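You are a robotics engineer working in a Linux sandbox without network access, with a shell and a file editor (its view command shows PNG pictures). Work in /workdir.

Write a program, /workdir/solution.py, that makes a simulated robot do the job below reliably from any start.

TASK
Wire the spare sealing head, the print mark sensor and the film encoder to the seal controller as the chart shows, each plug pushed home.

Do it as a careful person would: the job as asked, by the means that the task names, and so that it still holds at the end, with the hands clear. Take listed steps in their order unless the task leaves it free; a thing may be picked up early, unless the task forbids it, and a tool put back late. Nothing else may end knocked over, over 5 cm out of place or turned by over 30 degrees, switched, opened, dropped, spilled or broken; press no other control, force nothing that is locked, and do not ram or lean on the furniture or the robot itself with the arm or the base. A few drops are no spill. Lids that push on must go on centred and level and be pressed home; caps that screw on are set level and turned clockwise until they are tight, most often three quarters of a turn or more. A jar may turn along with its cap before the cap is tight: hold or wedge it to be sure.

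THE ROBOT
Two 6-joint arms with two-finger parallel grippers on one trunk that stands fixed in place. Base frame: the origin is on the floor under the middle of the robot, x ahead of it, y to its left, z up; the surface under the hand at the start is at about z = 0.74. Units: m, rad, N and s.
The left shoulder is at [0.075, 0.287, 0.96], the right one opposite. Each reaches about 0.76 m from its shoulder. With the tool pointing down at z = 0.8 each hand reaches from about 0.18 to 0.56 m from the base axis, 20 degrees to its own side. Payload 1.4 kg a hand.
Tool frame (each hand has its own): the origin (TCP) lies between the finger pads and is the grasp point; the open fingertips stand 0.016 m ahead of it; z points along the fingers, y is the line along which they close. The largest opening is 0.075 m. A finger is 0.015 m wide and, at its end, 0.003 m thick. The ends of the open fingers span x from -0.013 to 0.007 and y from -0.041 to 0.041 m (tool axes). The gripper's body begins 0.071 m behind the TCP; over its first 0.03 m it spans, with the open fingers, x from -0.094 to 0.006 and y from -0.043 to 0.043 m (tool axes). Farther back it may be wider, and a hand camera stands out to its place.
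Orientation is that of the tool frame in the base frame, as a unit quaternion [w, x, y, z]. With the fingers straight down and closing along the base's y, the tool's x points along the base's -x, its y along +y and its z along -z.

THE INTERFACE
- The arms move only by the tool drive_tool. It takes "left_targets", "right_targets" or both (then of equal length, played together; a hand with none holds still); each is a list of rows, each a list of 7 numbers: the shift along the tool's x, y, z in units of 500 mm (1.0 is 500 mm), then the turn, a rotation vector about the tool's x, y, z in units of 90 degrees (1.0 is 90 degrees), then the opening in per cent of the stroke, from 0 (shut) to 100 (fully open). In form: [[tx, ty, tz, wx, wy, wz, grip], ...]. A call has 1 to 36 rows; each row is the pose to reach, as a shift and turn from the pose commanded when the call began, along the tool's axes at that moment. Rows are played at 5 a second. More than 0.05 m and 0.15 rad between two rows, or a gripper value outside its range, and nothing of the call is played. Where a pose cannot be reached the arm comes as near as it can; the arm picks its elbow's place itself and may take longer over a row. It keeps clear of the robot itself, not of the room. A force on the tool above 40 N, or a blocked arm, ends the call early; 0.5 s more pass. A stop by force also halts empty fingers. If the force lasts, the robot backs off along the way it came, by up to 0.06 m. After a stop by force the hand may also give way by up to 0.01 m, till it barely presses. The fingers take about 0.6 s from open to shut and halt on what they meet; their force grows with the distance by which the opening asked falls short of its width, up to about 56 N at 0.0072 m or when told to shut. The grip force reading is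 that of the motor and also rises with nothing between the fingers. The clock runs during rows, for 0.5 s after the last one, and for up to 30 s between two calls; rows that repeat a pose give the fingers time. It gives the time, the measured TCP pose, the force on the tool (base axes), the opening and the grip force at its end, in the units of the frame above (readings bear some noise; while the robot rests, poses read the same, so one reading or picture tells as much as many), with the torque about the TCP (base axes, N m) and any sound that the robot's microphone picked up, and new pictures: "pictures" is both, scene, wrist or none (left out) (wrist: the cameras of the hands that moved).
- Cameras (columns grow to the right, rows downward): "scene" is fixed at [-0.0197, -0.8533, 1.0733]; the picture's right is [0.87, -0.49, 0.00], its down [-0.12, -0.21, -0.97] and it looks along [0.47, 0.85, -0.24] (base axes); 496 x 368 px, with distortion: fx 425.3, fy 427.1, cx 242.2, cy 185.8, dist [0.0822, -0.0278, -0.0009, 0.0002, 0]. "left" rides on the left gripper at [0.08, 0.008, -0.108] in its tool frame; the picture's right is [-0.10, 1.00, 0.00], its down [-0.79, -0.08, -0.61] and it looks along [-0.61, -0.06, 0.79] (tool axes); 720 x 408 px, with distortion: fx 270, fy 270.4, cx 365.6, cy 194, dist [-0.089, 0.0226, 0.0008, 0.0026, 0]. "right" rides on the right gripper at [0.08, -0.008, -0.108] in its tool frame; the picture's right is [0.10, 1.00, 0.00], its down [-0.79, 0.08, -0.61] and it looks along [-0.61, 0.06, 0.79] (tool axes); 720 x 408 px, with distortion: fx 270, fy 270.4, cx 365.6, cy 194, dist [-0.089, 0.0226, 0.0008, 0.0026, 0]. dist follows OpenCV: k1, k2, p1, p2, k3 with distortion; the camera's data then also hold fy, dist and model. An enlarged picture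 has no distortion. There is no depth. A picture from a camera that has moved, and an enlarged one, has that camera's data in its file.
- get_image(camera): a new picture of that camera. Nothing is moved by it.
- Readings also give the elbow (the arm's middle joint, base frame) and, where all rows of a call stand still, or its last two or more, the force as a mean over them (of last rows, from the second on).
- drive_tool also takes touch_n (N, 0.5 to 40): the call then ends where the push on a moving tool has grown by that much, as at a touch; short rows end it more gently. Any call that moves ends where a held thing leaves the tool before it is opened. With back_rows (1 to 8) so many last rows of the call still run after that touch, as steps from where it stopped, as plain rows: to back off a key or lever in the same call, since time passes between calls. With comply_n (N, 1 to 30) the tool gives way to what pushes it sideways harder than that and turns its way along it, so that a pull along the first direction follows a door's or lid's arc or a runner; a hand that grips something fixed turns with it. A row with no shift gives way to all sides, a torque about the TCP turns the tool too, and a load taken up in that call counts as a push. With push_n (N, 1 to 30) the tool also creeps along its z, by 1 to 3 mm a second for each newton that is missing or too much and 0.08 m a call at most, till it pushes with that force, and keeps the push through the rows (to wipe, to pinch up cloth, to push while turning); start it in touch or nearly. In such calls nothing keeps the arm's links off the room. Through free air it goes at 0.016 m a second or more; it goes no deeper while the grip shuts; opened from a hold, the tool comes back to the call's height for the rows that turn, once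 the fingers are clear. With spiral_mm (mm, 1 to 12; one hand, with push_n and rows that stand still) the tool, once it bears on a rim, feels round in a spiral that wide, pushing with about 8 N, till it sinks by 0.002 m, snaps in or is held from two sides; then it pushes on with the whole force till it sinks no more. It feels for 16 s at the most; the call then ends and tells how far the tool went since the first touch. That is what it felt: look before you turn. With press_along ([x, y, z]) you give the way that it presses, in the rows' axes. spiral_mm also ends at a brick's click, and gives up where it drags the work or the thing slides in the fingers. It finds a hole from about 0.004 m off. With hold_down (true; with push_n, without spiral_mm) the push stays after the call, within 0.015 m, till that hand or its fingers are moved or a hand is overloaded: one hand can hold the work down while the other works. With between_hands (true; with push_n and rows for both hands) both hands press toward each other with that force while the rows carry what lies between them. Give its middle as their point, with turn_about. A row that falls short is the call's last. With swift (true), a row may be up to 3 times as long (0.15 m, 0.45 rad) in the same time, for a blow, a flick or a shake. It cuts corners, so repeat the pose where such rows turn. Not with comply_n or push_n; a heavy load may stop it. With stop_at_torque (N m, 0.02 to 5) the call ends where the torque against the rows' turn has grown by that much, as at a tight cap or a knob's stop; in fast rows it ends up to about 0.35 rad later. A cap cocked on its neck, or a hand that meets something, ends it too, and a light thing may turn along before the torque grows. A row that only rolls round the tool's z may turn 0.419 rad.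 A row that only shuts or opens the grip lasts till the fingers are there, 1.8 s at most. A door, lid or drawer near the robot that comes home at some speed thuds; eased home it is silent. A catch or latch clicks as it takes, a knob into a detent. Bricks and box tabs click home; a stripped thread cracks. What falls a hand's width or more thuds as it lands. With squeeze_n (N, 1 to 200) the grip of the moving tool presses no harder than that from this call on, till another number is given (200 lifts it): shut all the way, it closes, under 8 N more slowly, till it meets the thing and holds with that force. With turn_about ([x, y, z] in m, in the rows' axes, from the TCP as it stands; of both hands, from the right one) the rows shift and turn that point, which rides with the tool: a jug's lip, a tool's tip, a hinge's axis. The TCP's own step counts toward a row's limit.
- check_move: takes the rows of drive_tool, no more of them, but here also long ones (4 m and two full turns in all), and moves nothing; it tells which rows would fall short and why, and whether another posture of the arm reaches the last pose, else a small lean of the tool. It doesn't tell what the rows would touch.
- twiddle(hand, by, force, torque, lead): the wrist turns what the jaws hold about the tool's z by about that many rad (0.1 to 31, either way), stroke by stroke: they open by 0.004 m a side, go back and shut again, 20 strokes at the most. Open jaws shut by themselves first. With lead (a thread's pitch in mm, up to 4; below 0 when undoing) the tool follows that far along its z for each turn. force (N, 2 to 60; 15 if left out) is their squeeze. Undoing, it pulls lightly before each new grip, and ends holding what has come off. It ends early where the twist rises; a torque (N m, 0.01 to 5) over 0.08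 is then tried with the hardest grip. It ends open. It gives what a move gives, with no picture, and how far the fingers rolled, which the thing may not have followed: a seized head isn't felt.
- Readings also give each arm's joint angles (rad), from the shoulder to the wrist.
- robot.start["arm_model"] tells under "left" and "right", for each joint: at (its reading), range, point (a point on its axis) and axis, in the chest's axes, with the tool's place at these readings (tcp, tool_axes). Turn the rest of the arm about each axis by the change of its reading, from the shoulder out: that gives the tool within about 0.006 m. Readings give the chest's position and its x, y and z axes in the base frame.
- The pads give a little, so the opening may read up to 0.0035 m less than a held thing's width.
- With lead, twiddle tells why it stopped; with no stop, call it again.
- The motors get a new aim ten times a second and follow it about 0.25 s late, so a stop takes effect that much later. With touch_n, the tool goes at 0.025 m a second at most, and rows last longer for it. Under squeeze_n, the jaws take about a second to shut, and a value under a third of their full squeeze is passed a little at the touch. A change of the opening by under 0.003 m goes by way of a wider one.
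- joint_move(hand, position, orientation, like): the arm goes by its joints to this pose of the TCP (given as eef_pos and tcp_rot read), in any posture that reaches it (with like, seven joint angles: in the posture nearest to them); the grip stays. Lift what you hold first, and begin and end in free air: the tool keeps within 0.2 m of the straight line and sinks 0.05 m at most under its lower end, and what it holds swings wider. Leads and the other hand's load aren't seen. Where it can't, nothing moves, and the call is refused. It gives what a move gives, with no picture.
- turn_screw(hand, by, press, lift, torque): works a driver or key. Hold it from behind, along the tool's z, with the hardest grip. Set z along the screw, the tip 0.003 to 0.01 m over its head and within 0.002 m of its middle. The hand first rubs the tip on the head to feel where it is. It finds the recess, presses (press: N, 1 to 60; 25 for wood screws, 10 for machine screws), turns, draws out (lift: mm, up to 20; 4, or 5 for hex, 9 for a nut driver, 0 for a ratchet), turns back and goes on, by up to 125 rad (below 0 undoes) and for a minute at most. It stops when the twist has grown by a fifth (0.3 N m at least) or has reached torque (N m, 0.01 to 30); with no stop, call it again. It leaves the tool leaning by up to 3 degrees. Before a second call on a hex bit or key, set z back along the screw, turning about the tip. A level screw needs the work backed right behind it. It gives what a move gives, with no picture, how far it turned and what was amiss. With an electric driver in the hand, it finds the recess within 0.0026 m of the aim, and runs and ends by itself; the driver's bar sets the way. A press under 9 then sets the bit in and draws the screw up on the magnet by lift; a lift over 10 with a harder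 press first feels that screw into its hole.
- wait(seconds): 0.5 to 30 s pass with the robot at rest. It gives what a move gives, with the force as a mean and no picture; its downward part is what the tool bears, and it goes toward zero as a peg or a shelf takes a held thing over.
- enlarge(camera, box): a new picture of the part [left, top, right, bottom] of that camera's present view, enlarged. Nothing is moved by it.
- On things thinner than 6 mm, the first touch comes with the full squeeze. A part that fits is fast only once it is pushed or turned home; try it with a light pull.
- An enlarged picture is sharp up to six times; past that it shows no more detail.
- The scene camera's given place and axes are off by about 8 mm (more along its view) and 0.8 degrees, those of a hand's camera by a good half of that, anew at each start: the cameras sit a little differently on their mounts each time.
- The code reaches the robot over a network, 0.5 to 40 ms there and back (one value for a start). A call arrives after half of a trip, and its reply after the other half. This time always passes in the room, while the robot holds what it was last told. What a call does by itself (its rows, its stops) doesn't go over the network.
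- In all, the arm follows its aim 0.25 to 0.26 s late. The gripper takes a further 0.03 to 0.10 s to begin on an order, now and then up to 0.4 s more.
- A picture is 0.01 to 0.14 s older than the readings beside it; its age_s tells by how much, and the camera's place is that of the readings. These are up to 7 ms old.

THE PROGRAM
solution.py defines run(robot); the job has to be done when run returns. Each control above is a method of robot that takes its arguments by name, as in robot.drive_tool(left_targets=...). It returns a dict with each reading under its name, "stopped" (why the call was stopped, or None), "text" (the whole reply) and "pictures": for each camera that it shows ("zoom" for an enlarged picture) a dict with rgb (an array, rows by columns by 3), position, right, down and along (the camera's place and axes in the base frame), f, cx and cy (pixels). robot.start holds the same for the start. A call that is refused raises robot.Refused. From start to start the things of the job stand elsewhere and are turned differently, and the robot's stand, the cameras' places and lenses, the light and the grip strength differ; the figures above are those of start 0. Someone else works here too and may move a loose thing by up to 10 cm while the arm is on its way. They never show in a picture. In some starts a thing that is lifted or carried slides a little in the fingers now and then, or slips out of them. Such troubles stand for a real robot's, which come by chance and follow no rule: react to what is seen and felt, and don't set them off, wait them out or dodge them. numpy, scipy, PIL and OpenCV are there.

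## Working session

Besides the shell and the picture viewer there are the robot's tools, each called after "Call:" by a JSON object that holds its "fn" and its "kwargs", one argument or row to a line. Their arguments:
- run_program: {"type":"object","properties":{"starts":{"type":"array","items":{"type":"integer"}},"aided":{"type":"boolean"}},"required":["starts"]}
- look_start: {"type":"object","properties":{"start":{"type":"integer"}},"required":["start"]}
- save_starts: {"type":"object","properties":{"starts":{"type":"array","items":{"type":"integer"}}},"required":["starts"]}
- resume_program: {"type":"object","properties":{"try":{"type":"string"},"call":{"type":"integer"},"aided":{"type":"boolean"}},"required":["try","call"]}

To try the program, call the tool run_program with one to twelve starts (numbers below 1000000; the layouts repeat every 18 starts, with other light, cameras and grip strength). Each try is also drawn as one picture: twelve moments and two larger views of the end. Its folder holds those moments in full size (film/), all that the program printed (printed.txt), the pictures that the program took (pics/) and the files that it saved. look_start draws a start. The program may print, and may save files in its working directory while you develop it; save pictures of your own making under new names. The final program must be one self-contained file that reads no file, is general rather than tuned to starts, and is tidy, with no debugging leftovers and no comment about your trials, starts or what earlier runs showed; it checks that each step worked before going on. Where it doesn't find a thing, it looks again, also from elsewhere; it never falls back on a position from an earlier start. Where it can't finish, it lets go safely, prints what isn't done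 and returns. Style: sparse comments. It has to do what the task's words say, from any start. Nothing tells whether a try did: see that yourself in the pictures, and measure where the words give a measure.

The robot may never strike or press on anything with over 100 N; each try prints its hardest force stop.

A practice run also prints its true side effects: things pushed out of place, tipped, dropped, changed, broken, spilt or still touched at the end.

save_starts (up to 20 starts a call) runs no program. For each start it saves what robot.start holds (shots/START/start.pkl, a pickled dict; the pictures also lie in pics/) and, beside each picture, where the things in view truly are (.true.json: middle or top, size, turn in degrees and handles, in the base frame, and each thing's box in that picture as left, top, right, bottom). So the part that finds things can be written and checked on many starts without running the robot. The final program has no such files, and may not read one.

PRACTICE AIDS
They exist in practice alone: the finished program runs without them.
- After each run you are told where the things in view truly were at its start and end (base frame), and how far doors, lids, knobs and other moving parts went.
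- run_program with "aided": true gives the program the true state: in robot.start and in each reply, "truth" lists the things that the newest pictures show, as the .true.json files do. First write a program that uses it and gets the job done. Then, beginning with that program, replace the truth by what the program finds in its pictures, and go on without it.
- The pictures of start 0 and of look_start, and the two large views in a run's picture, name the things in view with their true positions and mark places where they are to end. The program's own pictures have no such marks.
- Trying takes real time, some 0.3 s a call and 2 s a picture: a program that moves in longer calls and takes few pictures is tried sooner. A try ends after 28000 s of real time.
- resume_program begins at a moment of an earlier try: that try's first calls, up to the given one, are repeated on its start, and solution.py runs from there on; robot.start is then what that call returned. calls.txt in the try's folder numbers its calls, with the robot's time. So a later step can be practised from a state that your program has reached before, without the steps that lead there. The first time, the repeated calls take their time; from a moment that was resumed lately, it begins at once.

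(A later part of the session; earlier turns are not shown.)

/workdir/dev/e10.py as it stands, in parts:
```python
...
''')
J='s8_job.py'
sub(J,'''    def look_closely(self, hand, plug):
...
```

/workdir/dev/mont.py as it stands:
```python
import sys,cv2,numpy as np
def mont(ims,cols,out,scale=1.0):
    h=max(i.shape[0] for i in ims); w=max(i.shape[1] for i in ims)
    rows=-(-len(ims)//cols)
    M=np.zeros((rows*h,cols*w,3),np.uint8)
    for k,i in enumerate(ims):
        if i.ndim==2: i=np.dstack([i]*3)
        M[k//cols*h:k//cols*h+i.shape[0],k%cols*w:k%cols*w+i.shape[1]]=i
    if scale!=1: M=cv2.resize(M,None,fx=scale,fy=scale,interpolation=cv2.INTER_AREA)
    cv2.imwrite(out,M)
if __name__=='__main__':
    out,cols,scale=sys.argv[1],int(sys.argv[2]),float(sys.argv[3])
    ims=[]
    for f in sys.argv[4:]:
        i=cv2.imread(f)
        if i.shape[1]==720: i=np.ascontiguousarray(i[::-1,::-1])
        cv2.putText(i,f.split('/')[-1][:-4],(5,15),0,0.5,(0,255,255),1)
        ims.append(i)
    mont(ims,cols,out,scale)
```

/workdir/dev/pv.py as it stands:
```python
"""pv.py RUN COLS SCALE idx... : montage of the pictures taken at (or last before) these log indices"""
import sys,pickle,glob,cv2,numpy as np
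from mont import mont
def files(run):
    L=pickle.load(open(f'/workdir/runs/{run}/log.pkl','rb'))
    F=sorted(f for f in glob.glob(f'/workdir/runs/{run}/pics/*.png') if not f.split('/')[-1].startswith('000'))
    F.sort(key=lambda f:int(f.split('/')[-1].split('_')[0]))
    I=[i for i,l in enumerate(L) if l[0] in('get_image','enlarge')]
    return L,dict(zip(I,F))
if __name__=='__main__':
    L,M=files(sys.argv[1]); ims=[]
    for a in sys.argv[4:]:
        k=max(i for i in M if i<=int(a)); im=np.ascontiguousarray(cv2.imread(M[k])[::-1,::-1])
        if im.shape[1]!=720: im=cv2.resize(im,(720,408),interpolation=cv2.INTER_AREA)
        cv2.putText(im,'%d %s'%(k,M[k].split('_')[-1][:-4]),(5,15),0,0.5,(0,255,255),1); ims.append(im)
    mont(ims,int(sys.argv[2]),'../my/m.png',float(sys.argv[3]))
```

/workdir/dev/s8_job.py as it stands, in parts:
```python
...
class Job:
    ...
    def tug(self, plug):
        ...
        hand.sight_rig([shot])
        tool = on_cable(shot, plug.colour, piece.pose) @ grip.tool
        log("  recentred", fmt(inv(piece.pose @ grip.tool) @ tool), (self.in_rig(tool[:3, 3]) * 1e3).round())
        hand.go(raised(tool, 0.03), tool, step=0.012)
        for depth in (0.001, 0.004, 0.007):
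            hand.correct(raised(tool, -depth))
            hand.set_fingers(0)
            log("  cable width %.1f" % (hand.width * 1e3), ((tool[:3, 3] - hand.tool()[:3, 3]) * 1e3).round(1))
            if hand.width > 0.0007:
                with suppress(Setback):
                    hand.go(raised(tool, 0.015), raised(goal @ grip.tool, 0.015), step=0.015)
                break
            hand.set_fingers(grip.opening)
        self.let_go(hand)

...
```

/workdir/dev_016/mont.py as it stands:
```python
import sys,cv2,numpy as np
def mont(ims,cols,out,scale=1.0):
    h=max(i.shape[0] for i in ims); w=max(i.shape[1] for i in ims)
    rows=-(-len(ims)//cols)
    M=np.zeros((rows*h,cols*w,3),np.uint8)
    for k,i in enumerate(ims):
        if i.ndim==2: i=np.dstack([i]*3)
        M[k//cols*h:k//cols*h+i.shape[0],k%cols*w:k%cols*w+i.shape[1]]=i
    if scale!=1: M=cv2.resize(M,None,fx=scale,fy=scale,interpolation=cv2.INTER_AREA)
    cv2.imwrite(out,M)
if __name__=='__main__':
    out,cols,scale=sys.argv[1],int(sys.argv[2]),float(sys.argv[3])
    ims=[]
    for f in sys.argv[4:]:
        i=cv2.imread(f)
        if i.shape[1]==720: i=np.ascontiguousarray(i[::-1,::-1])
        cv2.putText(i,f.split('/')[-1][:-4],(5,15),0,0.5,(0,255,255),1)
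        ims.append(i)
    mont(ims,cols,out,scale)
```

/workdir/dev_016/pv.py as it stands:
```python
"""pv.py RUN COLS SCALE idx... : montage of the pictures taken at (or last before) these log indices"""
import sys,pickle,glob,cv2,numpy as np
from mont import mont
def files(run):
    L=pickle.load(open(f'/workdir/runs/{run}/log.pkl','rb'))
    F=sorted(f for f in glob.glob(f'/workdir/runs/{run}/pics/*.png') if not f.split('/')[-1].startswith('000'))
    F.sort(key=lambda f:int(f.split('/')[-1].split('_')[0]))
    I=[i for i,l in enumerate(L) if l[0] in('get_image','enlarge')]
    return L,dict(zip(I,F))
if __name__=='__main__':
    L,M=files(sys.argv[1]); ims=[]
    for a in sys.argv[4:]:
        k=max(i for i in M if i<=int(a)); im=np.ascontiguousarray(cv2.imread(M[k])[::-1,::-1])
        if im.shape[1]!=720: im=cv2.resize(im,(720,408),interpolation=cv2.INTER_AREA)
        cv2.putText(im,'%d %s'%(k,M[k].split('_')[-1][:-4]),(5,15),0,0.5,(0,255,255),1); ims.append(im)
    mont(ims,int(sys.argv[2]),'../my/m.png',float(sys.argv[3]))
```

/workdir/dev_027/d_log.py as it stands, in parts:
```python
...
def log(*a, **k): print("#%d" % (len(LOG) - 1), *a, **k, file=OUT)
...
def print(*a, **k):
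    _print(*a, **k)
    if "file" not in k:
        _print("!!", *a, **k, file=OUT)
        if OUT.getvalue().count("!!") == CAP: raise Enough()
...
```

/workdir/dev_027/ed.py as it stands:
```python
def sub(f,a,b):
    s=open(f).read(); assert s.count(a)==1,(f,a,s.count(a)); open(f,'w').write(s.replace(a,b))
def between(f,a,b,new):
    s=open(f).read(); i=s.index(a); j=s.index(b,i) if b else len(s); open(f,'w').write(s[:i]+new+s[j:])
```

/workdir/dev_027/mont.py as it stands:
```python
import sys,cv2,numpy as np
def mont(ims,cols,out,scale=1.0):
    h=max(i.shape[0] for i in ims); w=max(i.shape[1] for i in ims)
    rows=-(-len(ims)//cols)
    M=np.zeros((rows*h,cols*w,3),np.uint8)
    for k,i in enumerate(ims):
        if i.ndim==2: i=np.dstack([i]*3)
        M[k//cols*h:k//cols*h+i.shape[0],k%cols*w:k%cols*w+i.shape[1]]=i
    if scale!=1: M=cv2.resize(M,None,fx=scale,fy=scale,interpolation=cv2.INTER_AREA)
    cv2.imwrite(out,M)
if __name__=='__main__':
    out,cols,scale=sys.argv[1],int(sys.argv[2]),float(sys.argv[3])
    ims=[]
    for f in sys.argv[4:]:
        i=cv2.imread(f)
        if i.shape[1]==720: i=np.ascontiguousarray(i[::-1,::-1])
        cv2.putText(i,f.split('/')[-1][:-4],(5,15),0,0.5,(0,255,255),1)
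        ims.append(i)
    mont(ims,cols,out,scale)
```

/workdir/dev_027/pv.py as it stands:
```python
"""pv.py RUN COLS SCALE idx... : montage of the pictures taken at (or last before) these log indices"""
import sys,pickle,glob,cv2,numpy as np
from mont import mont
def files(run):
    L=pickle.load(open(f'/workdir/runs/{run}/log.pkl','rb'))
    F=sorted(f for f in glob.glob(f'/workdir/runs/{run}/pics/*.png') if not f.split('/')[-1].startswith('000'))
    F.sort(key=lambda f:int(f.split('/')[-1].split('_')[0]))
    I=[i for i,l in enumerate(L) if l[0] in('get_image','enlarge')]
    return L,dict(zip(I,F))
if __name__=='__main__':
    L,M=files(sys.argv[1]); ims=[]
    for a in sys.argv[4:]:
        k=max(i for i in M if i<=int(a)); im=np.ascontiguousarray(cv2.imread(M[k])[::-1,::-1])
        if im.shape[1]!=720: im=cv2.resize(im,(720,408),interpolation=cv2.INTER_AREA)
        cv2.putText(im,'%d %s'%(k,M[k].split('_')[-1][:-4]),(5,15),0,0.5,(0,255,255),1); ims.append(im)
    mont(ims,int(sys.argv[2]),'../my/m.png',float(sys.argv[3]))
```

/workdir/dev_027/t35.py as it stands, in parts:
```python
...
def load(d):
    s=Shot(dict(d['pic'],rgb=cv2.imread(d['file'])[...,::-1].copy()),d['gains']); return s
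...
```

Call:
{"fn": "resume_program", "kwargs": {
  "try": "027_start5232",
  "call": 314,
  "aided": false
}}

```text
start 5232: the program ran to its end; ended at 859 s after 179 calls; force stops 0; side effects: none; picture: runs/030_start5232/film.png
truly, at the start (base frame, m): green probe lead middle [0.477, -0.014, 0.743]; green plug middle [0.476, 0.211, 0.747], turned 0.0 degrees; green plug middle [0.471, -0.238, 0.747], turned 176.0 degrees; red heater lead middle [0.405, 0.041, 0.743]; red plug middle [0.415, 0.27, 0.748], turned -3.0 degrees; red plug middle [0.395, -0.188, 0.748], turned 177.0 degrees; blue encoder lead middle [0.34, -0.116, 0.743]; blue plug middle [0.311, 0.109, 0.747], turned 7.0 degrees; blue plug middle [0.37, -0.34, 0.747], turned -173.0 degrees; yellow eye lead middle [0.486, -0.152, 0.743]; yellow plug middle [0.496, 0.071, 0.747], turned -3.0 degrees; yellow plug middle [0.481, -0.375, 0.747], turned 177.0 degrees
truly, at the end (base frame, m): green probe lead middle [0.391, 0.114, 0.758]; green plug middle [0.51, 0.165, 0.778], turned -90.0 degrees; green plug middle [0.51, 0.045, 0.778], turned -90.0 degrees; red heater lead middle [0.407, 0.104, 0.758]; red plug middle [0.513, 0.235, 0.778], turned -90.0 degrees; red plug middle [0.512, -0.025, 0.778], turned -90.0 degrees; blue encoder lead middle [0.411, -0.236, 0.758]; blue plug middle [0.509, -0.095, 0.778], turned -90.0 degrees; blue plug middle [0.509, -0.375, 0.778], turned -90.0 degrees; yellow eye lead middle [0.392, -0.21, 0.757]; yellow plug middle [0.508, -0.165, 0.778], turned -90.0 degrees; yellow plug middle [0.508, -0.272, 0.778], turned -90.0 degrees
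Setback: there is no room to take the plug.
Setback: there is no room to take the plug.
Setback: there is no room to take the plug.
seated 8 steps 10 t 858 real 567
```

```bash
cd /workdir/runs; grep -E "STEP|LOOSEN|!!|survey" 029_start5232/trace.txt | cut -c1-150; echo; grep -v -E "held|rig tip|press|hold|inspect" 030_start5232/trace.txt | cut -c1-150 | head -90
```

```text
#36 survey b(212,169,96) y(80,-352,-102) b(156,-279,-84) y(43,72,114) 
#36 STEP draw_out blue t=336
#50 survey y(80,-351,-102) b(158,-536,-72) b(199,-84,90) y(43,72,114) 
#50 STEP connect -105 t=363
!! Setback: there is no room to take the plug.
#52 survey y(80,-351,-102) b(158,-536,-72) b(199,-86,90) y(43,72,114) 
#52 LOOSEN yellow [np.float64(-0.073), np.float64(0.352)]
#66 survey b(200,-84,90) y(73,-453,-78) y(75,-29,59) b(158,-535,-72) 
#66 STEP connect -105 t=398
#92 survey b(199,-84,90) b(158,-537,-72) y(75,-452,-66) 
#92 STEP connect -35 t=433
#159 survey y(75,-452,-66) b(180,-407,-90) 
#159 STEP connect -212 t=494
#194 survey b(196,-329,-72) 
#194 STEP connect -314.7 t=533

#36 survey y(43,112,96) doubt
#42 survey y(42,117,96) 
#42 STEP connect -105 t=611
!! Setback: there is no room to take the plug.
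#44 survey y(43,113,96) doubt
#50 survey y(43,117,96) 
#50 LOOSEN yellow [np.float64(-0.117)]
#50   tug 5 9.4 y-156 l27 t10  28 [-28.  14. -34.]
#50   tug 6 5.1 y-12 l-9 t30  18 [-41.  -1. -34.]
#50   tug 7 0.4 y0 l-18 t30  16 [-59. -10. -34.]
#50   tug 8 0.7 y0 l-9 t10  22 [-73. -16. -34.]
#50   tug 9 1.4 y0 l-9 t10  22 [-86. -22. -34.]
#50   tug 10 1.0 y-168 l9 t30  24 [-94. -32. -34.]
#50   tug 11 1.0 y180 l27 t30  22 [-99. -43. -34.]
#53   recentred [-0.3  1.9 -0.5] mm [0. 0. 0.] deg [-87. -18. -18.]
#56   cable width 0.0 [-3.9 -0.1 -3.4]
#59   cable width 0.0 [-4.  2. -1.]
#62   cable width 0.0 [-3.6  2.4 -0.6]
#69 survey y(40,122,78) 
#69 STEP connect -105 t=665
!! Setback: there is no room to take the plug.
#71 survey y(40,121,78) 
#71 LOOSEN yellow [np.float64(-0.122)]
#71   tug 0 7.1 y168 l27 t30  24 [-44.  85. -34.]
#71   tug 5 6.7 y-168 l9 t10  24 [-41.  19. -34.]
#71   tug 6 0.2 y0 l-18 t30  22 [-53.   5. -34.]
#71   tug 7 0.0 y0 l-9 t30  22 [-72.  -0. -34.]
#71   tug 8 0.7 y0 l-9 t10  22 [-84.  -5. -34.]
#71   tug 9 1.7 y180 l9 t10  22 [-96. -12. -34.]
#71   tug 10 1.1 y-168 l9 t30  24 [-105.  -21.  -34.]
#71   tug 11 0.6 y180 l9 t30  22 [-108.  -33.  -34.]
#71   tug 12 0.8 y180 l18 t30  22 [-112.  -45.  -34.]
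#74   recentred [-1.5  9.  -2.5] mm [0. 0. 0.] deg [-84.   5. -18.]
#77   cable width 0.0 [-1.8  0.1 -1.4]
#80   cable width 0.0 [ 1.  -3.2  2. ]
#83   cable width 0.0 [-1.9  1.9  2.4]
#90 survey y(51,123,66) 
#90 STEP connect -105 t=718
!! Setback: there is no room to take the plug.
#92 survey y(51,123,66) 
#92 LOOSEN yellow [np.float64(-0.123)]
#92   tug 0 3.7 y-168 l27 t30  24 [-61.  87. -34.]
#92   tug 1 11.0 y180 l27 t30  16 [-62.  75. -34.]
#92   tug 3 8.3 y180 l27 t10  16 [-65.  51. -34.]
#92   tug 4 2.5 y180 l27 t10  16 [-65.  37. -34.]
#92   tug 5 0.0 y0 l0 t30  22 [-73.  23. -34.]
#92   tug 6 0.0 y0 l0 t30  22 [-87.  16. -34.]
#92   tug 7 0.7 y0 l-9 t10  22 [-102.   12.  -34.]
#92   tug 8 1.3 y-168 l18 t30  24 [-113.    5.  -34.]
#92   tug 9 1.0 y-168 l0 t30  24 [-122.   -4.  -34.]
#92   tug 10 0.6 y180 l0 t30  22 [-127.  -15.  -34.]
#92   tug 11 0.6 y180 l0 t30  22 [-130.  -27.  -34.]
#92   tug 12 0.6 y180 l0 t30  22 [-133.  -39.  -34.]
#95   recentred [0. 1. 0.] mm [0. 0. 0.] deg [-134.  -51.  -19.]
#98   cable width 0.7 [-1.4 -0.6  0.5]
#101   cable width 0.8 [-0.7  2.3  0.5]
#108 survey y(90,85,48) 
#108 STEP connect -105 t=773
#112   close 0.87 1 [-4.5  2.   0.7] mm [ 0.6 11.4 -1.9] deg
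#112   grip 0.0 right y0 l0 t30  31
#113   down miss [-1.9  2.3 -3.9]
#115   width -1.0
```

```bash
cd /workdir/dev; python pv.py 030_start5232 2 1 53 74 95 108 && echo ok; python - <<'E'
import pickle
L=pickle.load(open('/workdir/runs/030_start5232/log.pkl','rb'))
for i in (56,59,62,77,80,83,98,101,102):
    o=L[i][2]; print(i,o['left_width'],o['left_grasp_force'],o['left_eef_pos'],o['stopped'])
E
```

```text
ok
56 0.0 45.7 [0.445, -0.0795, 0.7628] None
59 0.0 45.1 [0.4451, -0.0814, 0.7602] None
62 0.0 45.3 [0.4446, -0.0816, 0.7597] None
77 0.0 45.8 [0.4456, -0.0563, 0.7597] None
80 0.0 45.7 [0.4427, -0.0529, 0.7564] None
83 0.0 45.3 [0.4456, -0.0579, 0.7558] None
98 0.0007 59.2 [0.3934, -0.1117, 0.7571] None
101 0.0008 58.6 [0.3928, -0.1146, 0.757] None
102 0.0008 59.0 [0.3239, -0.194, 0.7711] None
```

View /workdir/my/m.png

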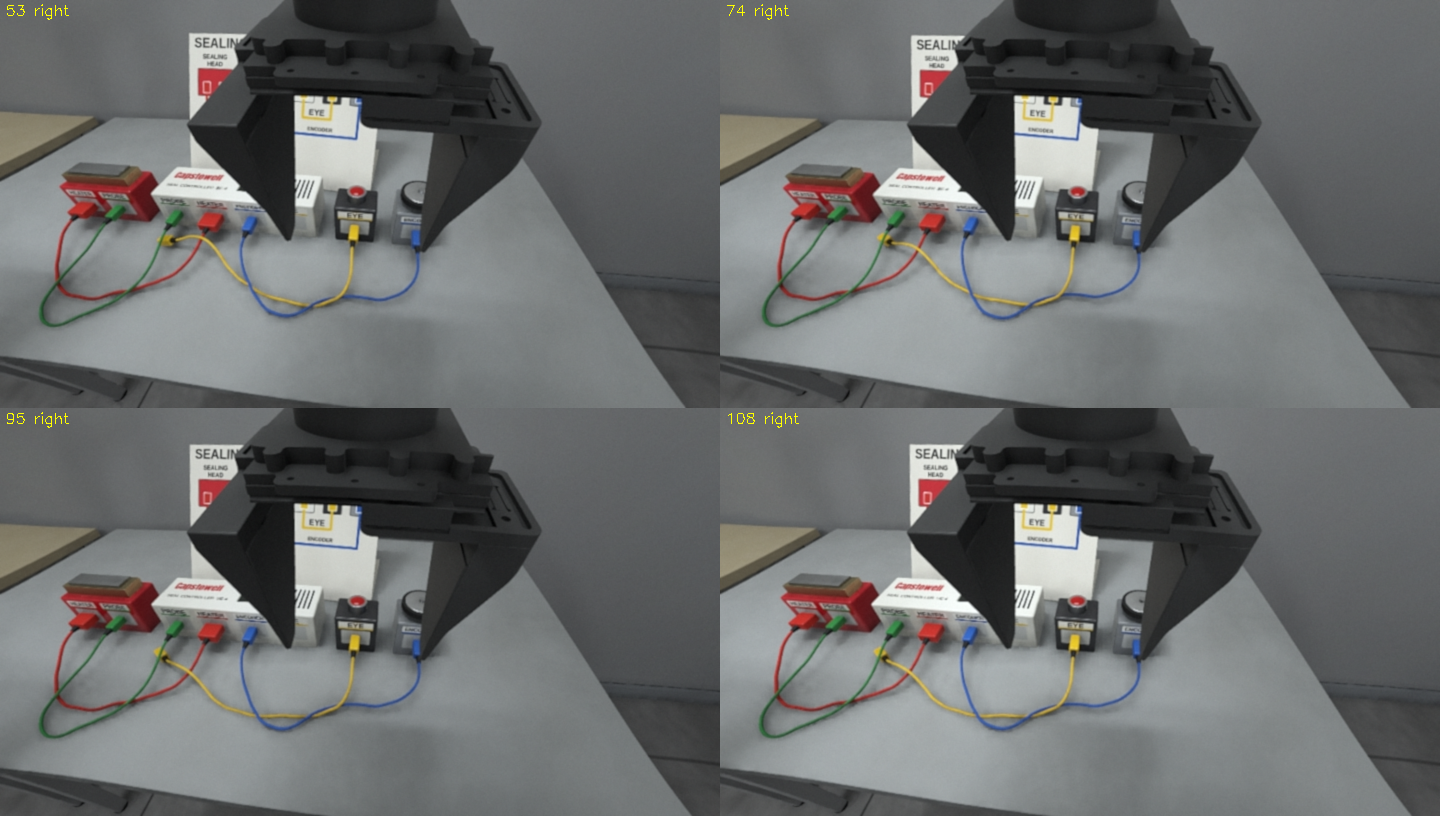

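```bash
cd /workdir/dev; grep -h "cable width" ../runs/0*/trace.txt | awk '{print $4}' | sort | uniq -c; python - <<'E'
from ed import *
sub('s8_job.py','hand.width > 0.0007:','hand.width > 0.0003:')
E
sed -n 20,30p ../runs/027_start5251/calls.txt; ls ../runs/027_start5251/pics/*.png | xargs -n1 basename | sed -n 10,26p | tr '\n' ' '
```

```text
     12 0.0
      1 0.7
      1 0.8
      1 1.4
      2 1.7
      1 1.9
20 50.5 s drive_tool
21 50.5 s get_image
22 51.8 s enlarge
23 54.6 s drive_tool
24 55.4 s drive_tool
25 56.2 s drive_tool
26 57.8 s drive_tool
27 58.5 s joint_move
28 58.5 s get_image
29 58.5 s enlarge
30 63.0 s drive_tool
011_zoom.png 013_right.png 014_zoom.png 015_zoom.png 019_left.png 020_right.png 025_left.png 026_zoom.png 033_left.png 034_zoom.png 037_left.png 038_zoom.png 041_left.png 042_zoom.png 050_left.png 051_zoom.png 057_left.png 
```

```bash
cd /workdir/dev && ./final.sh && diff ../solution_027.py ../solution.py
```

```text
1565 ../solution.py
undefined []
long lines []
580,582c580,584
< class Cramped(Setback):
<     def __init__(self, plug):
<         super().__init__("there is no room to take the plug")
---
> class Stuck(Setback):
>     """A plug cannot be taken where it lies."""
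> 
>     def __init__(self, reason, plug):
>         super().__init__(reason)
898c900
<     for distance in np.arange(0.045, 0.18, 0.012):
---
>     for distance in np.arange(0.045, 0.22, 0.012):
907a910,919
> def on_cable(shot, colour, piece):
>     """The pose of a stretch of cable, moved sideways to where the picture shows it."""
>     offsets = np.arange(-25, 26) * MM
>     across = apply(inv(shot.camera) @ piece, [(-0.02, y, 0) for y in offsets])
>     found = shot.sample(shot.pixels(across), tint(shot.image, colour)) > 0.2
>     if not found.any():
>         raise Setback("the cable is not where it was seen")
>     return piece @ pose((0, np.median(offsets[found]), 0))
> 
> 
1090a1103
>         """The plug as seen from just above it, or None."""
1105c1118
<         raise Setback("the plug is not where it was seen")
---
>         return None
1142c1155
<         limit = min(5.5 + 3 * self.tries["tug", plug.colour], NO_GRIP)
---
>         found, limit = plug, min(5.5 + 3 * self.tries["loosen", plug.colour], NO_GRIP)
1145c1158
<                 raise Cramped(plug)
---
>                 raise Stuck("there is no room to take the plug", found)
1152a1166,1167
>             if plug is None:
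>                 raise Stuck("the plug does not lie where it was seen", found)
1230a1246,1257
>     def loosen(self, stuck):
>         """Pulls at a plug that is still where it could not be taken: by the lead's outer end, or else by its cable."""
>         self.survey()
>         ends = self.ends(stuck.colour)
>         plug = next((end for end in ends if np.linalg.norm(middle(end) - middle(stuck)) < 0.03), None)
>         if plug is not None:
>             self.tries["loosen", plug.colour] += 1
>             if self.outward(plug) + 0.15 < self.outward(ends[-1]) < 0.49:
>                 self.draw_out(ends[-1])
>             else:
>                 self.tug(plug)
> 
1232c1259,1260
<         """Pulls a cramped plug toward the open table by its cable."""
---
>         """Pulls a plug toward the open table by its cable, which is taken farther back from try to try."""
>         farther = self.tries["tug", plug.colour] % 3
1237,1238c1265,1266
<             pull = pose(away - 0.03 * piece.pose[:3, 0])
<             cost, grip = best_grip(hand, piece, self.plugs, fixed_boxes(self.seated), [(0, pull @ piece.pose)],
---
>             goal = self.backed_off(pose(away - 0.03 * (1 + farther) * piece.pose[:3, 0]) @ piece.pose)
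>             cost, grip = best_grip(hand, piece, self.plugs, fixed_boxes(self.seated), [(0, goal)],
1241c1269
<                 options.append((cost + rank / 2, piece.pose @ grip.tool, grip.opening, pull))
---
>                 options.append((cost + abs(rank - 6 * farther) / 2, piece, grip, goal))
1244c1272
<         _, tool, opening, pull = min(options, key=lambda option: option[0])
---
>         _, piece, grip, goal = min(options, key=lambda option: option[0])
1246,1249c1274,1279
<         hand.opening = opening
<         hand.go(raised(tool, 0.09), raised(tool, 0.03))
<         hand.sight_rig([hand.look()])
<         hand.go(raised(tool, 0.025), tool, step=0.012)
---
>         hand.opening = grip.opening
>         hand.go(*(raised(piece.pose @ grip.tool, height) for height in (0.09, 0.04)))
>         shot = hand.look()
>         hand.sight_rig([shot])
>         tool = on_cable(shot, plug.colour, piece.pose) @ grip.tool
>         hand.go(raised(tool, 0.03), tool, step=0.012)
1253c1283
<             if hand.width > 0.0007:
---
>             if hand.width > 0.0003:
1255c1285
<                     hand.go(raised(tool, 0.008), pull @ raised(tool, 0.008), step=0.015)
---
>                     hand.go(raised(tool, 0.015), raised(goal @ grip.tool, 0.015), step=0.015)
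1257c1287
<             hand.set_fingers(opening)
---
>             hand.set_fingers(grip.opening)
1436,1437c1466,1467
<             if isinstance(setback, Cramped):
<                 self.attempt(self.tug, setback.plug)
---
>             if isinstance(setback, Stuck):
>                 self.attempt(self.loosen, setback.plug)
1459c1489
<             loose = colour not in self.drawn_out | set(dict(self.seated)) and -0.1 < self.outward(outer) < 0.49
---
>             loose = colour not in dict(self.seated) and -0.1 < self.outward(outer) < 0.49
1461c1491,1492
<             stages = ((loose and hemmed_in, -self.outward(outer), (colour, self.draw_out, outer)),
---
>             caught = inner is outer or hemmed_in and colour not in self.drawn_out
>             stages = ((loose and caught, -self.outward(outer), (colour, self.draw_out, outer)),
1475c1506
<         for limit, (name, *step) in product((3, 6), steps):
---
>         for limit, (name, *step) in product((3, 6, 9), steps):
```

```bash
cd /workdir/dev && python - <<'E'
from ed import *
sub('s8_job.py','farther back from try to try','farther back each time')
E
./final.sh
```

```text
1565 ../solution.py
undefined []
long lines []
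```

Call:
{"fn": "run_program", "kwargs": {
  "starts": [60024,60045,60056,60073,60086,60106,60129,60151,60170,60190,60209,60215],
  "aided": false
}}

```text
start 60024: the program ran to its end; ended at 487 s after 328 calls; force stops 0; side effects: none; picture: runs/031_start60024/film.png
truly, at the start (base frame, m): green probe lead middle [0.477, -0.014, 0.743]; green plug middle [0.476, 0.211, 0.747], turned 0.0 degrees; green plug middle [0.471, -0.238, 0.747], turned 176.0 degrees; red heater lead middle [0.405, 0.041, 0.743]; red plug middle [0.415, 0.27, 0.748], turned -3.0 degrees; red plug middle [0.395, -0.188, 0.748], turned 177.0 degrees; blue encoder lead middle [0.34, -0.116, 0.743]; blue plug middle [0.311, 0.109, 0.747], turned 7.0 degrees; blue plug middle [0.37, -0.34, 0.747], turned -173.0 degrees; yellow eye lead middle [0.486, -0.152, 0.743]; yellow plug middle [0.496, 0.071, 0.747], turned -3.0 degrees; yellow plug middle [0.481, -0.375, 0.747], turned 177.0 degrees
truly, at the end (base frame, m): green probe lead middle [0.391, 0.113, 0.758]; green plug middle [0.51, 0.165, 0.778], turned -90.0 degrees; green plug middle [0.51, 0.045, 0.778], turned -90.0 degrees; red heater lead middle [0.407, 0.105, 0.758]; red plug middle [0.513, 0.235, 0.778], turned -90.0 degrees; red plug middle [0.512, -0.025, 0.778], turned -90.0 degrees; blue encoder lead middle [0.41, -0.236, 0.763]; blue plug middle [0.509, -0.095, 0.778], turned -90.0 degrees; blue plug middle [0.509, -0.375, 0.778], turned -90.0 degrees; yellow eye lead middle [0.39, -0.216, 0.756]; yellow plug middle [0.508, -0.165, 0.778], turned -90.0 degrees; yellow plug middle [0.508, -0.272, 0.778], turned -90.0 degrees

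start 60045: the program ran to its end; ended at 524 s after 368 calls; force stops 0; side effects: none; picture: runs/031_start60045/film.png
truly, at the start (base frame, m): green probe lead middle [0.462, -0.11, 0.743]; green plug middle [0.463, 0.116, 0.747], turned 0.0 degrees; green plug middle [0.461, -0.337, 0.747], turned 180.0 degrees; red heater lead middle [0.374, -0.019, 0.743]; red plug middle [0.404, 0.208, 0.748], turned -5.0 degrees; red plug middle [0.337, -0.246, 0.748], turned 170.0 degrees; blue encoder lead middle [0.314, -0.119, 0.743]; blue plug middle [0.311, 0.107, 0.747], turned 1.0 degrees; blue plug middle [0.316, -0.346, 0.747], turned -179.0 degrees; yellow eye lead middle [0.407, -0.102, 0.743]; yellow plug middle [0.418, 0.12, 0.747], turned 4.0 degrees; yellow plug middle [0.391, -0.325, 0.747], turned 179.0 degrees
truly, at the end (base frame, m): green probe lead middle [0.392, 0.118, 0.756]; green plug middle [0.51, 0.165, 0.778], turned -90.0 degrees; green plug middle [0.51, 0.045, 0.778], turned -90.0 degrees; red heater lead middle [0.405, 0.104, 0.761]; red plug middle [0.512, 0.235, 0.778], turned -90.0 degrees; red plug middle [0.512, -0.025, 0.778], turned -90.0 degrees; blue encoder lead middle [0.409, -0.236, 0.763]; blue plug middle [0.509, -0.095, 0.778], turned -90.0 degrees; blue plug middle [0.509, -0.375, 0.778], turned -90.0 degrees; yellow eye lead middle [0.39, -0.216, 0.756]; yellow plug middle [0.508, -0.165, 0.778], turned -90.0 degrees; yellow plug middle [0.508, -0.272, 0.778], turned -90.0 degrees

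start 60056: the program ran to its end; ended at 487 s after 321 calls; force stops 0; side effects: none; picture: runs/031_start60056/film.png
truly, at the start (base frame, m): green probe lead middle [0.437, -0.11, 0.743]; green plug middle [0.438, 0.116, 0.747], turned 0.0 degrees; green plug middle [0.436, -0.337, 0.747], turned 180.0 degrees; red heater lead middle [0.31, -0.046, 0.744]; red plug middle [0.275, 0.181, 0.748], turned 6.0 degrees; red plug middle [0.358, -0.27, 0.748], turned -165.0 degrees; blue encoder lead middle [0.397, -0.254, 0.743]; blue plug middle [0.351, -0.034, 0.751], turned 10.0 degrees; blue plug middle [0.45, -0.474, 0.747], turned -167.0 degrees; yellow eye lead middle [0.337, -0.141, 0.743]; yellow plug middle [0.357, 0.083, 0.747], turned -5.0 degrees; yellow plug middle [0.317, -0.365, 0.747], turned 174.0 degrees
truly, at the end (base frame, m): green probe lead middle [0.34, 0.054, 0.756]; green plug middle [0.46, 0.115, 0.778], turned -90.0 degrees; green plug middle [0.46, -0.005, 0.778], turned -90.0 degrees; red heater lead middle [0.355, 0.055, 0.762]; red plug middle [0.462, 0.184, 0.778], turned -89.0 degrees; red plug middle [0.462, -0.075, 0.778], turned -90.0 degrees; blue encoder lead middle [0.361, -0.286, 0.757]; blue plug middle [0.459, -0.145, 0.778], turned -90.0 degrees; blue plug middle [0.459, -0.425, 0.778], turned -90.0 degrees; yellow eye lead middle [0.34, -0.259, 0.758]; yellow plug middle [0.458, -0.215, 0.778], turned -90.0 degrees; yellow plug middle [0.458, -0.322, 0.778], turned -90.0 degrees

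start 60073: the program ran to its end; ended at 471 s after 312 calls; force stops 0; side effects: none; picture: runs/031_start60073/film.png
truly, at the start (base frame, m): green probe lead middle [0.475, -0.065, 0.744]; green plug middle [0.478, 0.16, 0.747], turned 1.0 degrees; green plug middle [0.479, -0.29, 0.747], turned 180.0 degrees; red heater lead middle [0.387, 0.097, 0.743]; red plug middle [0.408, 0.325, 0.748], turned -15.0 degrees; red plug middle [0.378, -0.132, 0.748], turned 176.0 degrees; blue encoder lead middle [0.449, 0.025, 0.743]; blue plug middle [0.417, 0.249, 0.747], turned 3.0 degrees; blue plug middle [0.488, -0.197, 0.748], turned -168.0 degrees; yellow eye lead middle [0.407, -0.079, 0.743]; yellow plug middle [0.398, 0.146, 0.747], turned 2.0 degrees; yellow plug middle [0.416, -0.303, 0.747], turned -178.0 degrees
truly, at the end (base frame, m): green probe lead middle [0.39, 0.162, 0.758]; green plug middle [0.51, 0.215, 0.778], turned -90.0 degrees; green plug middle [0.51, 0.095, 0.778], turned -90.0 degrees; red heater lead middle [0.407, 0.154, 0.758]; red plug middle [0.513, 0.285, 0.778], turned -90.0 degrees; red plug middle [0.512, 0.025, 0.778], turned -90.0 degrees; blue encoder lead middle [0.411, -0.186, 0.757]; blue plug middle [0.509, -0.045, 0.778], turned -90.0 degrees; blue plug middle [0.509, -0.325, 0.778], turned -90.0 degrees; yellow eye lead middle [0.39, -0.159, 0.757]; yellow plug middle [0.508, -0.115, 0.778], turned -90.0 degrees; yellow plug middle [0.508, -0.222, 0.778], turned -90.0 degrees

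start 60086: the program ran to its end; ended at 556 s after 401 calls; force stops 0; side effects: none; picture: runs/031_start60086/film.png
truly, at the start (base frame, m): green probe lead middle [0.428, 0.039, 0.743]; green plug middle [0.44, 0.265, 0.747], turned -3.0 degrees; green plug middle [0.417, -0.188, 0.747], turned 177.0 degrees; red heater lead middle [0.376, 0.174, 0.743]; red plug middle [0.413, 0.401, 0.748], turned -9.0 degrees; red plug middle [0.34, -0.053, 0.748], turned 171.0 degrees; blue encoder lead middle [0.295, 0.076, 0.743]; blue plug middle [0.288, 0.302, 0.747], turned 2.0 degrees; blue plug middle [0.303, -0.151, 0.747], turned -178.0 degrees; yellow eye lead middle [0.39, -0.084, 0.743]; yellow plug middle [0.361, 0.139, 0.748], turned 7.0 degrees; yellow plug middle [0.418, -0.307, 0.747], turned -173.0 degrees
truly, at the end (base frame, m): green probe lead middle [0.346, 0.22, 0.758]; green plug middle [0.46, 0.265, 0.778], turned -90.0 degrees; green plug middle [0.46, 0.145, 0.778], turned -90.0 degrees; red heater lead middle [0.355, 0.206, 0.764]; red plug middle [0.463, 0.335, 0.778], turned -90.0 degrees; red plug middle [0.463, 0.075, 0.778], turned -90.0 degrees; blue encoder lead middle [0.36, -0.136, 0.762]; blue plug middle [0.459, 0.005, 0.778], turned -90.0 degrees; blue plug middle [0.459, -0.275, 0.778], turned -90.0 degrees; yellow eye lead middle [0.34, -0.117, 0.756]; yellow plug middle [0.458, -0.065, 0.778], turned -91.0 degrees; yellow plug middle [0.458, -0.172, 0.778], turned -90.0 degrees

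start 60106: the program ran to its end; ended at 465 s after 304 calls; force stops 0; side effects: none; picture: runs/031_start60106/film.png
truly, at the start (base frame, m): green probe lead middle [0.431, 0.082, 0.743]; green plug middle [0.417, 0.309, 0.747], turned 3.0 degrees; green plug middle [0.431, -0.145, 0.747], turned 171.0 degrees; red heater lead middle [0.312, 0.099, 0.743]; red plug middle [0.287, 0.327, 0.748], turned 6.0 degrees; red plug middle [0.337, -0.129, 0.748], turned -174.0 degrees; blue encoder lead middle [0.278, 0.017, 0.743]; blue plug middle [0.26, 0.243, 0.747], turned 5.0 degrees; blue plug middle [0.296, -0.209, 0.747], turned -175.0 degrees; yellow eye lead middle [0.441, -0.1, 0.744]; yellow plug middle [0.445, 0.124, 0.747], turned 1.0 degrees; yellow plug middle [0.441, -0.325, 0.747], turned 179.0 degrees; wiring chart middle [0.717, -0.021, 0.873], turned -94.0 degrees
truly, at the end (base frame, m): green probe lead middle [0.341, 0.213, 0.756]; green plug middle [0.46, 0.265, 0.778], turned -90.0 degrees; green plug middle [0.46, 0.145, 0.778], turned -90.0 degrees; red heater lead middle [0.355, 0.205, 0.762]; red plug middle [0.462, 0.335, 0.778], turned -90.0 degrees; red plug middle [0.462, 0.075, 0.778], turned -90.0 degrees; blue encoder lead middle [0.36, -0.136, 0.763]; blue plug middle [0.459, 0.005, 0.778], turned -90.0 degrees; blue plug middle [0.46, -0.275, 0.778], turned -90.0 degrees; yellow eye lead middle [0.34, -0.118, 0.756]; yellow plug middle [0.458, -0.065, 0.778], turned -90.0 degrees; yellow plug middle [0.458, -0.172, 0.778], turned -90.0 degrees

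start 60129: the program ran to its end; ended at 515 s after 379 calls; force stops 0; side effects: none; picture: runs/031_start60129/film.png
truly, at the start (base frame, m): green probe lead middle [0.416, 0.059, 0.744]; green plug middle [0.414, 0.284, 0.747], turned 1.0 degrees; green plug middle [0.41, -0.165, 0.747], turned 179.0 degrees; red heater lead middle [0.346, 0.098, 0.743]; red plug middle [0.35, 0.328, 0.748], turned -1.0 degrees; red plug middle [0.341, -0.131, 0.748], turned 179.0 degrees; blue encoder lead middle [0.306, -0.214, 0.743]; blue plug middle [0.268, 0.009, 0.747], turned 10.0 degrees; blue plug middle [0.344, -0.438, 0.747], turned -170.0 degrees; yellow eye lead middle [0.424, -0.05, 0.744]; yellow plug middle [0.399, 0.17, 0.748], turned 12.0 degrees; yellow plug middle [0.445, -0.273, 0.747], turned -177.0 degrees
truly, at the end (base frame, m): green probe lead middle [0.34, 0.11, 0.758]; green plug middle [0.46, 0.165, 0.778], turned -90.0 degrees; green plug middle [0.46, 0.045, 0.778], turned -90.0 degrees; red heater lead middle [0.357, 0.105, 0.758]; red plug middle [0.463, 0.235, 0.778], turned -90.0 degrees; red plug middle [0.462, -0.025, 0.778], turned -90.0 degrees; blue encoder lead middle [0.36, -0.236, 0.763]; blue plug middle [0.459, -0.095, 0.778], turned -90.0 degrees; blue plug middle [0.459, -0.375, 0.779], turned -90.0 degrees; yellow eye lead middle [0.34, -0.218, 0.756]; yellow plug middle [0.458, -0.165, 0.778], turned -90.0 degrees; yellow plug middle [0.458, -0.272, 0.778], turned -90.0 degrees

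start 60151: the program ran to its end; ended at 472 s after 310 calls; force stops 0; side effects: none; picture: runs/031_start60151/film.png
truly, at the start (base frame, m): green probe lead middle [0.454, 0.083, 0.743]; green plug middle [0.445, 0.309, 0.747], turned 0.0 degrees; green plug middle [0.5, -0.137, 0.747], turned -163.0 degrees; red heater lead middle [0.389, 0.1, 0.743]; red plug middle [0.391, 0.33, 0.748], turned 0.0 degrees; red plug middle [0.387, -0.129, 0.748], turned 180.0 degrees; blue encoder lead middle [0.327, 0.069, 0.743]; blue plug middle [0.339, 0.295, 0.747], turned -3.0 degrees; blue plug middle [0.316, -0.157, 0.747], turned 177.0 degrees; yellow eye lead middle [0.424, -0.095, 0.743]; yellow plug middle [0.407, 0.13, 0.747], turned 5.0 degrees; yellow plug middle [0.443, -0.319, 0.747], turned -175.0 degrees
truly, at the end (base frame, m): green probe lead middle [0.413, 0.188, 0.759]; green plug middle [0.51, 0.265, 0.778], turned -90.0 degrees; green plug middle [0.51, 0.145, 0.778], turned -90.0 degrees; red heater lead middle [0.405, 0.204, 0.758]; red plug middle [0.513, 0.335, 0.778], turned -90.0 degrees; red plug middle [0.512, 0.075, 0.778], turned -90.0 degrees; blue encoder lead middle [0.41, -0.136, 0.762]; blue plug middle [0.509, 0.005, 0.778], turned -90.0 degrees; blue plug middle [0.509, -0.275, 0.777], turned -90.0 degrees; yellow eye lead middle [0.39, -0.117, 0.756]; yellow plug middle [0.508, -0.065, 0.778], turned -90.0 degrees; yellow plug middle [0.508, -0.172, 0.778], turned -90.0 degrees

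start 60170: the program ran to its end; ended at 501 s after 333 calls; force stops 0; side effects: none; picture: runs/031_start60170/film.png
truly, at the start (base frame, m): green probe lead middle [0.479, -0.004, 0.743]; green plug middle [0.461, 0.222, 0.747], turned 5.0 degrees; green plug middle [0.497, -0.231, 0.747], turned -175.0 degrees; red heater lead middle [0.389, 0.009, 0.743]; red plug middle [0.386, 0.239, 0.748], turned 1.0 degrees; red plug middle [0.392, -0.22, 0.748], turned -179.0 degrees; blue encoder lead middle [0.324, -0.128, 0.743]; blue plug middle [0.342, 0.098, 0.747], turned -5.0 degrees; blue plug middle [0.306, -0.354, 0.747], turned 175.0 degrees; yellow eye lead middle [0.449, -0.08, 0.743]; yellow plug middle [0.416, 0.142, 0.747], turned 8.0 degrees; yellow plug middle [0.482, -0.303, 0.747], turned -172.0 degrees
truly, at the end (base frame, m): green probe lead middle [0.39, 0.115, 0.758]; green plug middle [0.51, 0.165, 0.778], turned -90.0 degrees; green plug middle [0.51, 0.045, 0.778], turned -90.0 degrees; red heater lead middle [0.407, 0.104, 0.758]; red plug middle [0.513, 0.235, 0.778], turned -90.0 degrees; red plug middle [0.512, -0.025, 0.778], turned -90.0 degrees; blue encoder lead middle [0.409, -0.236, 0.762]; blue plug middle [0.509, -0.095, 0.778], turned -89.0 degrees; blue plug middle [0.509, -0.375, 0.778], turned -90.0 degrees; yellow eye lead middle [0.39, -0.216, 0.756]; yellow plug middle [0.508, -0.165, 0.778], turned -90.0 degrees; yellow plug middle [0.508, -0.272, 0.778], turned -90.0 degrees

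start 60190: the program ran to its end; ended at 493 s after 338 calls; force stops 0; side effects: none; picture: runs/031_start60190/film.png
truly, at the start (base frame, m): green probe lead middle [0.418, 0.15, 0.743]; green plug middle [0.422, 0.376, 0.747], turned -1.0 degrees; green plug middle [0.413, -0.077, 0.747], turned 179.0 degrees; red heater lead middle [0.332, 0.124, 0.744]; red plug middle [0.315, 0.352, 0.748], turned 4.0 degrees; red plug middle [0.301, -0.099, 0.752], turned 160.0 degrees; blue encoder lead middle [0.308, -0.115, 0.743]; blue plug middle [0.274, 0.108, 0.747], turned 9.0 degrees; blue plug middle [0.342, -0.339, 0.747], turned -171.0 degrees; yellow eye lead middle [0.33, 0.007, 0.743]; yellow plug middle [0.299, 0.228, 0.747], turned 3.0 degrees; yellow plug middle [0.366, -0.214, 0.747], turned -172.0 degrees
truly, at the end (base frame, m): green probe lead middle [0.344, 0.222, 0.758]; green plug middle [0.46, 0.265, 0.778], turned -90.0 degrees; green plug middle [0.46, 0.145, 0.778], turned -90.0 degrees; red heater lead middle [0.357, 0.204, 0.758]; red plug middle [0.463, 0.335, 0.778], turned -90.0 degrees; red plug middle [0.463, 0.075, 0.778], turned -90.0 degrees; blue encoder lead middle [0.359, -0.136, 0.763]; blue plug middle [0.459, 0.005, 0.778], turned -90.0 degrees; blue plug middle [0.459, -0.275, 0.778], turned -90.0 degrees; yellow eye lead middle [0.34, -0.117, 0.756]; yellow plug middle [0.458, -0.065, 0.778], turned -90.0 degrees; yellow plug middle [0.458, -0.172, 0.778], turned -90.0 degrees

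start 60209: the program ran to its end; ended at 904 s after 650 calls; force stops 0; side effects: none; picture: runs/031_start60209/film.png
truly, at the start (base frame, m): green probe lead middle [0.473, 0.096, 0.743]; green plug middle [0.459, 0.323, 0.747], turned 4.0 degrees; green plug middle [0.488, -0.13, 0.747], turned -176.0 degrees; red heater lead middle [0.372, 0.109, 0.744]; red plug middle [0.41, 0.336, 0.748], turned -7.0 degrees; red plug middle [0.307, -0.11, 0.748], turned 157.0 degrees; blue encoder lead middle [0.36, -0.038, 0.743]; blue plug middle [0.339, 0.187, 0.747], turned 5.0 degrees; blue plug middle [0.381, -0.264, 0.747], turned -173.0 degrees; yellow eye lead middle [0.427, -0.031, 0.743]; yellow plug middle [0.412, 0.193, 0.747], turned 4.0 degrees; yellow plug middle [0.441, -0.255, 0.747], turned -176.0 degrees
truly, at the end (base frame, m): green probe lead middle [0.393, 0.197, 0.756]; green plug middle [0.51, 0.265, 0.778], turned -90.0 degrees; green plug middle [0.51, 0.145, 0.778], turned -90.0 degrees; red heater lead middle [0.432, 0.175, 0.775]; red plug middle [0.512, 0.335, 0.778], turned 90.0 degrees; red plug middle [0.512, 0.075, 0.778], turned -90.0 degrees; blue encoder lead middle [0.415, -0.142, 0.763]; blue plug middle [0.51, 0.005, 0.778], turned -90.0 degrees; blue plug middle [0.508, -0.275, 0.778], turned -90.0 degrees; yellow eye lead middle [0.44, -0.046, 0.775]; yellow plug middle [0.507, -0.064, 0.778], turned -93.0 degrees; yellow plug middle [0.508, -0.171, 0.778], turned -92.0 degrees
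Setback: there is no room to take the plug.
Setback: there is no room to take the cable.
Setback: there is no room to take the plug.
Setback: the plug does not go in.

start 60215: the program ran to its end; ended at 519 s after 392 calls; force stops 0; side effects: none; picture: runs/031_start60215/film.png
truly, at the start (base frame, m): green probe lead middle [0.451, 0.033, 0.744]; green plug middle [0.408, 0.255, 0.747], turned 9.0 degrees; green plug middle [0.48, -0.189, 0.747], turned -178.0 degrees; red heater lead middle [0.368, 0.103, 0.743]; red plug middle [0.339, 0.331, 0.748], turned 7.0 degrees; red plug middle [0.397, -0.125, 0.748], turned -173.0 degrees; blue encoder lead middle [0.327, -0.097, 0.743]; blue plug middle [0.341, 0.129, 0.747], turned -3.0 degrees; blue plug middle [0.314, -0.323, 0.747], turned 177.0 degrees; yellow eye lead middle [0.442, -0.082, 0.743]; yellow plug middle [0.501, 0.132, 0.747], turned -25.0 degrees; yellow plug middle [0.425, -0.306, 0.747], turned 178.0 degrees
truly, at the end (base frame, m): green probe lead middle [0.396, 0.173, 0.757]; green plug middle [0.51, 0.215, 0.778], turned -90.0 degrees; green plug middle [0.51, 0.095, 0.778], turned -90.0 degrees; red heater lead middle [0.405, 0.154, 0.762]; red plug middle [0.512, 0.285, 0.778], turned -90.0 degrees; red plug middle [0.512, 0.025, 0.778], turned -90.0 degrees; blue encoder lead middle [0.41, -0.186, 0.763]; blue plug middle [0.509, -0.045, 0.778], turned -90.0 degrees; blue plug middle [0.509, -0.325, 0.778], turned -90.0 degrees; yellow eye lead middle [0.39, -0.166, 0.756]; yellow plug middle [0.508, -0.115, 0.778], turned -90.0 degrees; yellow plug middle [0.508, -0.222, 0.778], turned -90.0 degrees
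```

View /workdir/runs/031_start60209/film.png

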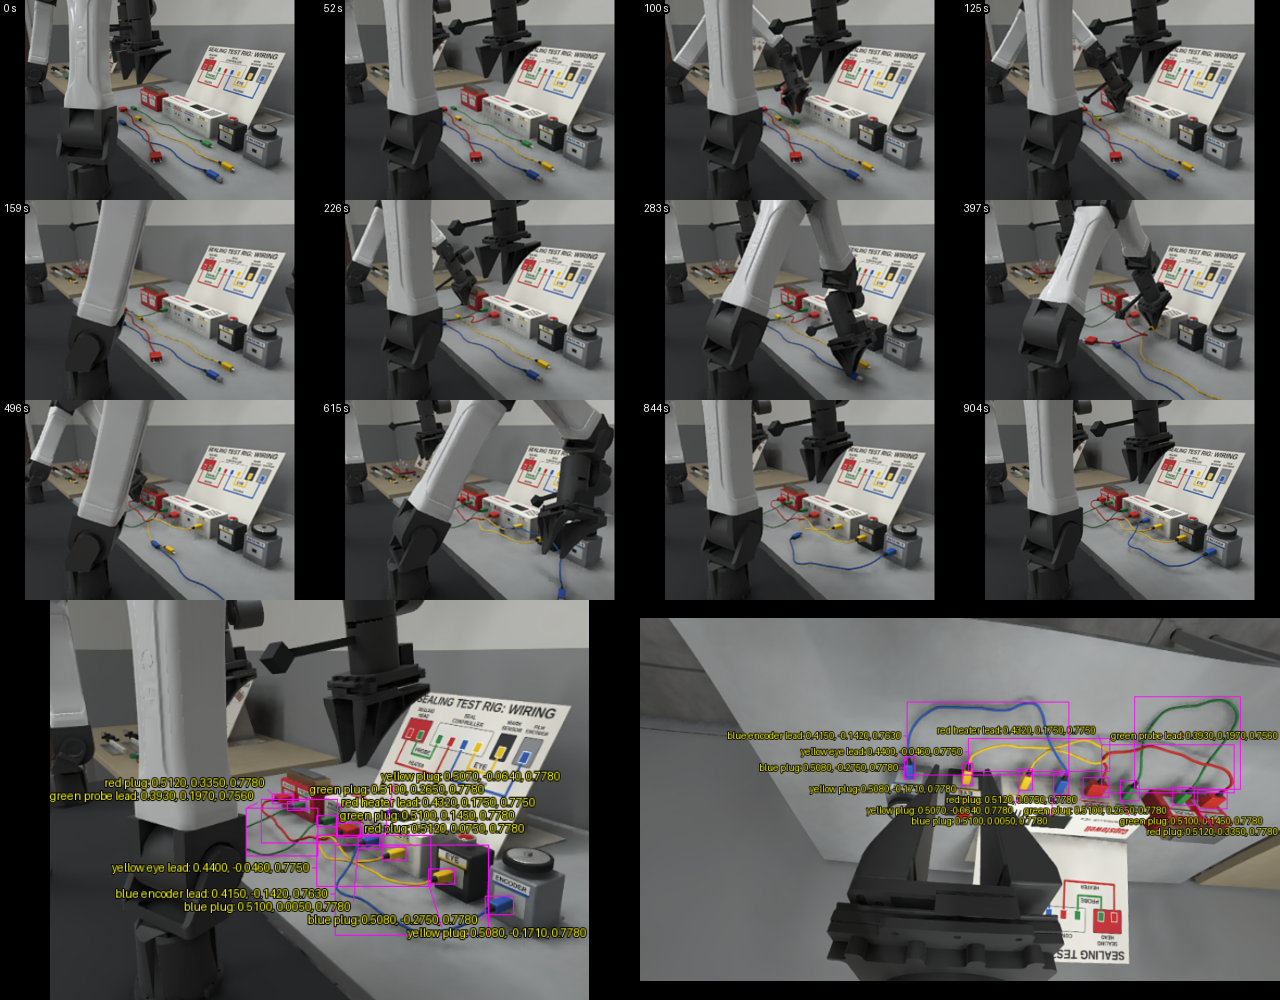

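```bash
cd /workdir/runs; cp ../solution.py ../solution_031.py; rm -rf ../dev_031; cp -r ../dev ../dev_031; for r in 031_start60209; do ls $r/pics/*.png | grep -v zoom | xargs -n1 basename | sed 's/.png//; s/_left/L/; s/_right/R/' | tr '\n' ' '; echo; done
```

```text
000L 000R 000_scene 002L 005L 010R 014R 020L 021R 025L 038L 039R 043L 050L 054L 060L 067L 075L 078L 085L 093L 099L 100R 105L 112L 116L 123L 131L 137L 138R 141L 148L 151L 157L 162L 169L 175L 176R 178L 182R 185L 189R 192R 204L 205R 208L 211R 214L 218R 221R 233L 234R 237L 240R 243L 246R 250R 256R 259R 264R 267R 274R 279L 280R 284R 296L 297R 299L 302R 307L 313L 316L 320L 329L 333L 341L 347L 348R 351R 357R 360R 364R 371R 377L 378R 380R 386R 389R 396R 404R 409R 416R 421L 422R 424R 429L 430R 431L 432R 434R 440R 443R 451R 458R 464L 468L 473R 477R 482L 483R 485L 488R 490L 491R 493L 496R 501R 510L 511R 513R 517R 524R 528R 535R 540R 547R 554R 561R 568R 573R 577R 581R 589R 596R 601R 608R 615R 618R 621R 628R 639L 640R 642R 648R 651R 655R 662R 665R 669R 676R 682L 687L 692R 696R 
```

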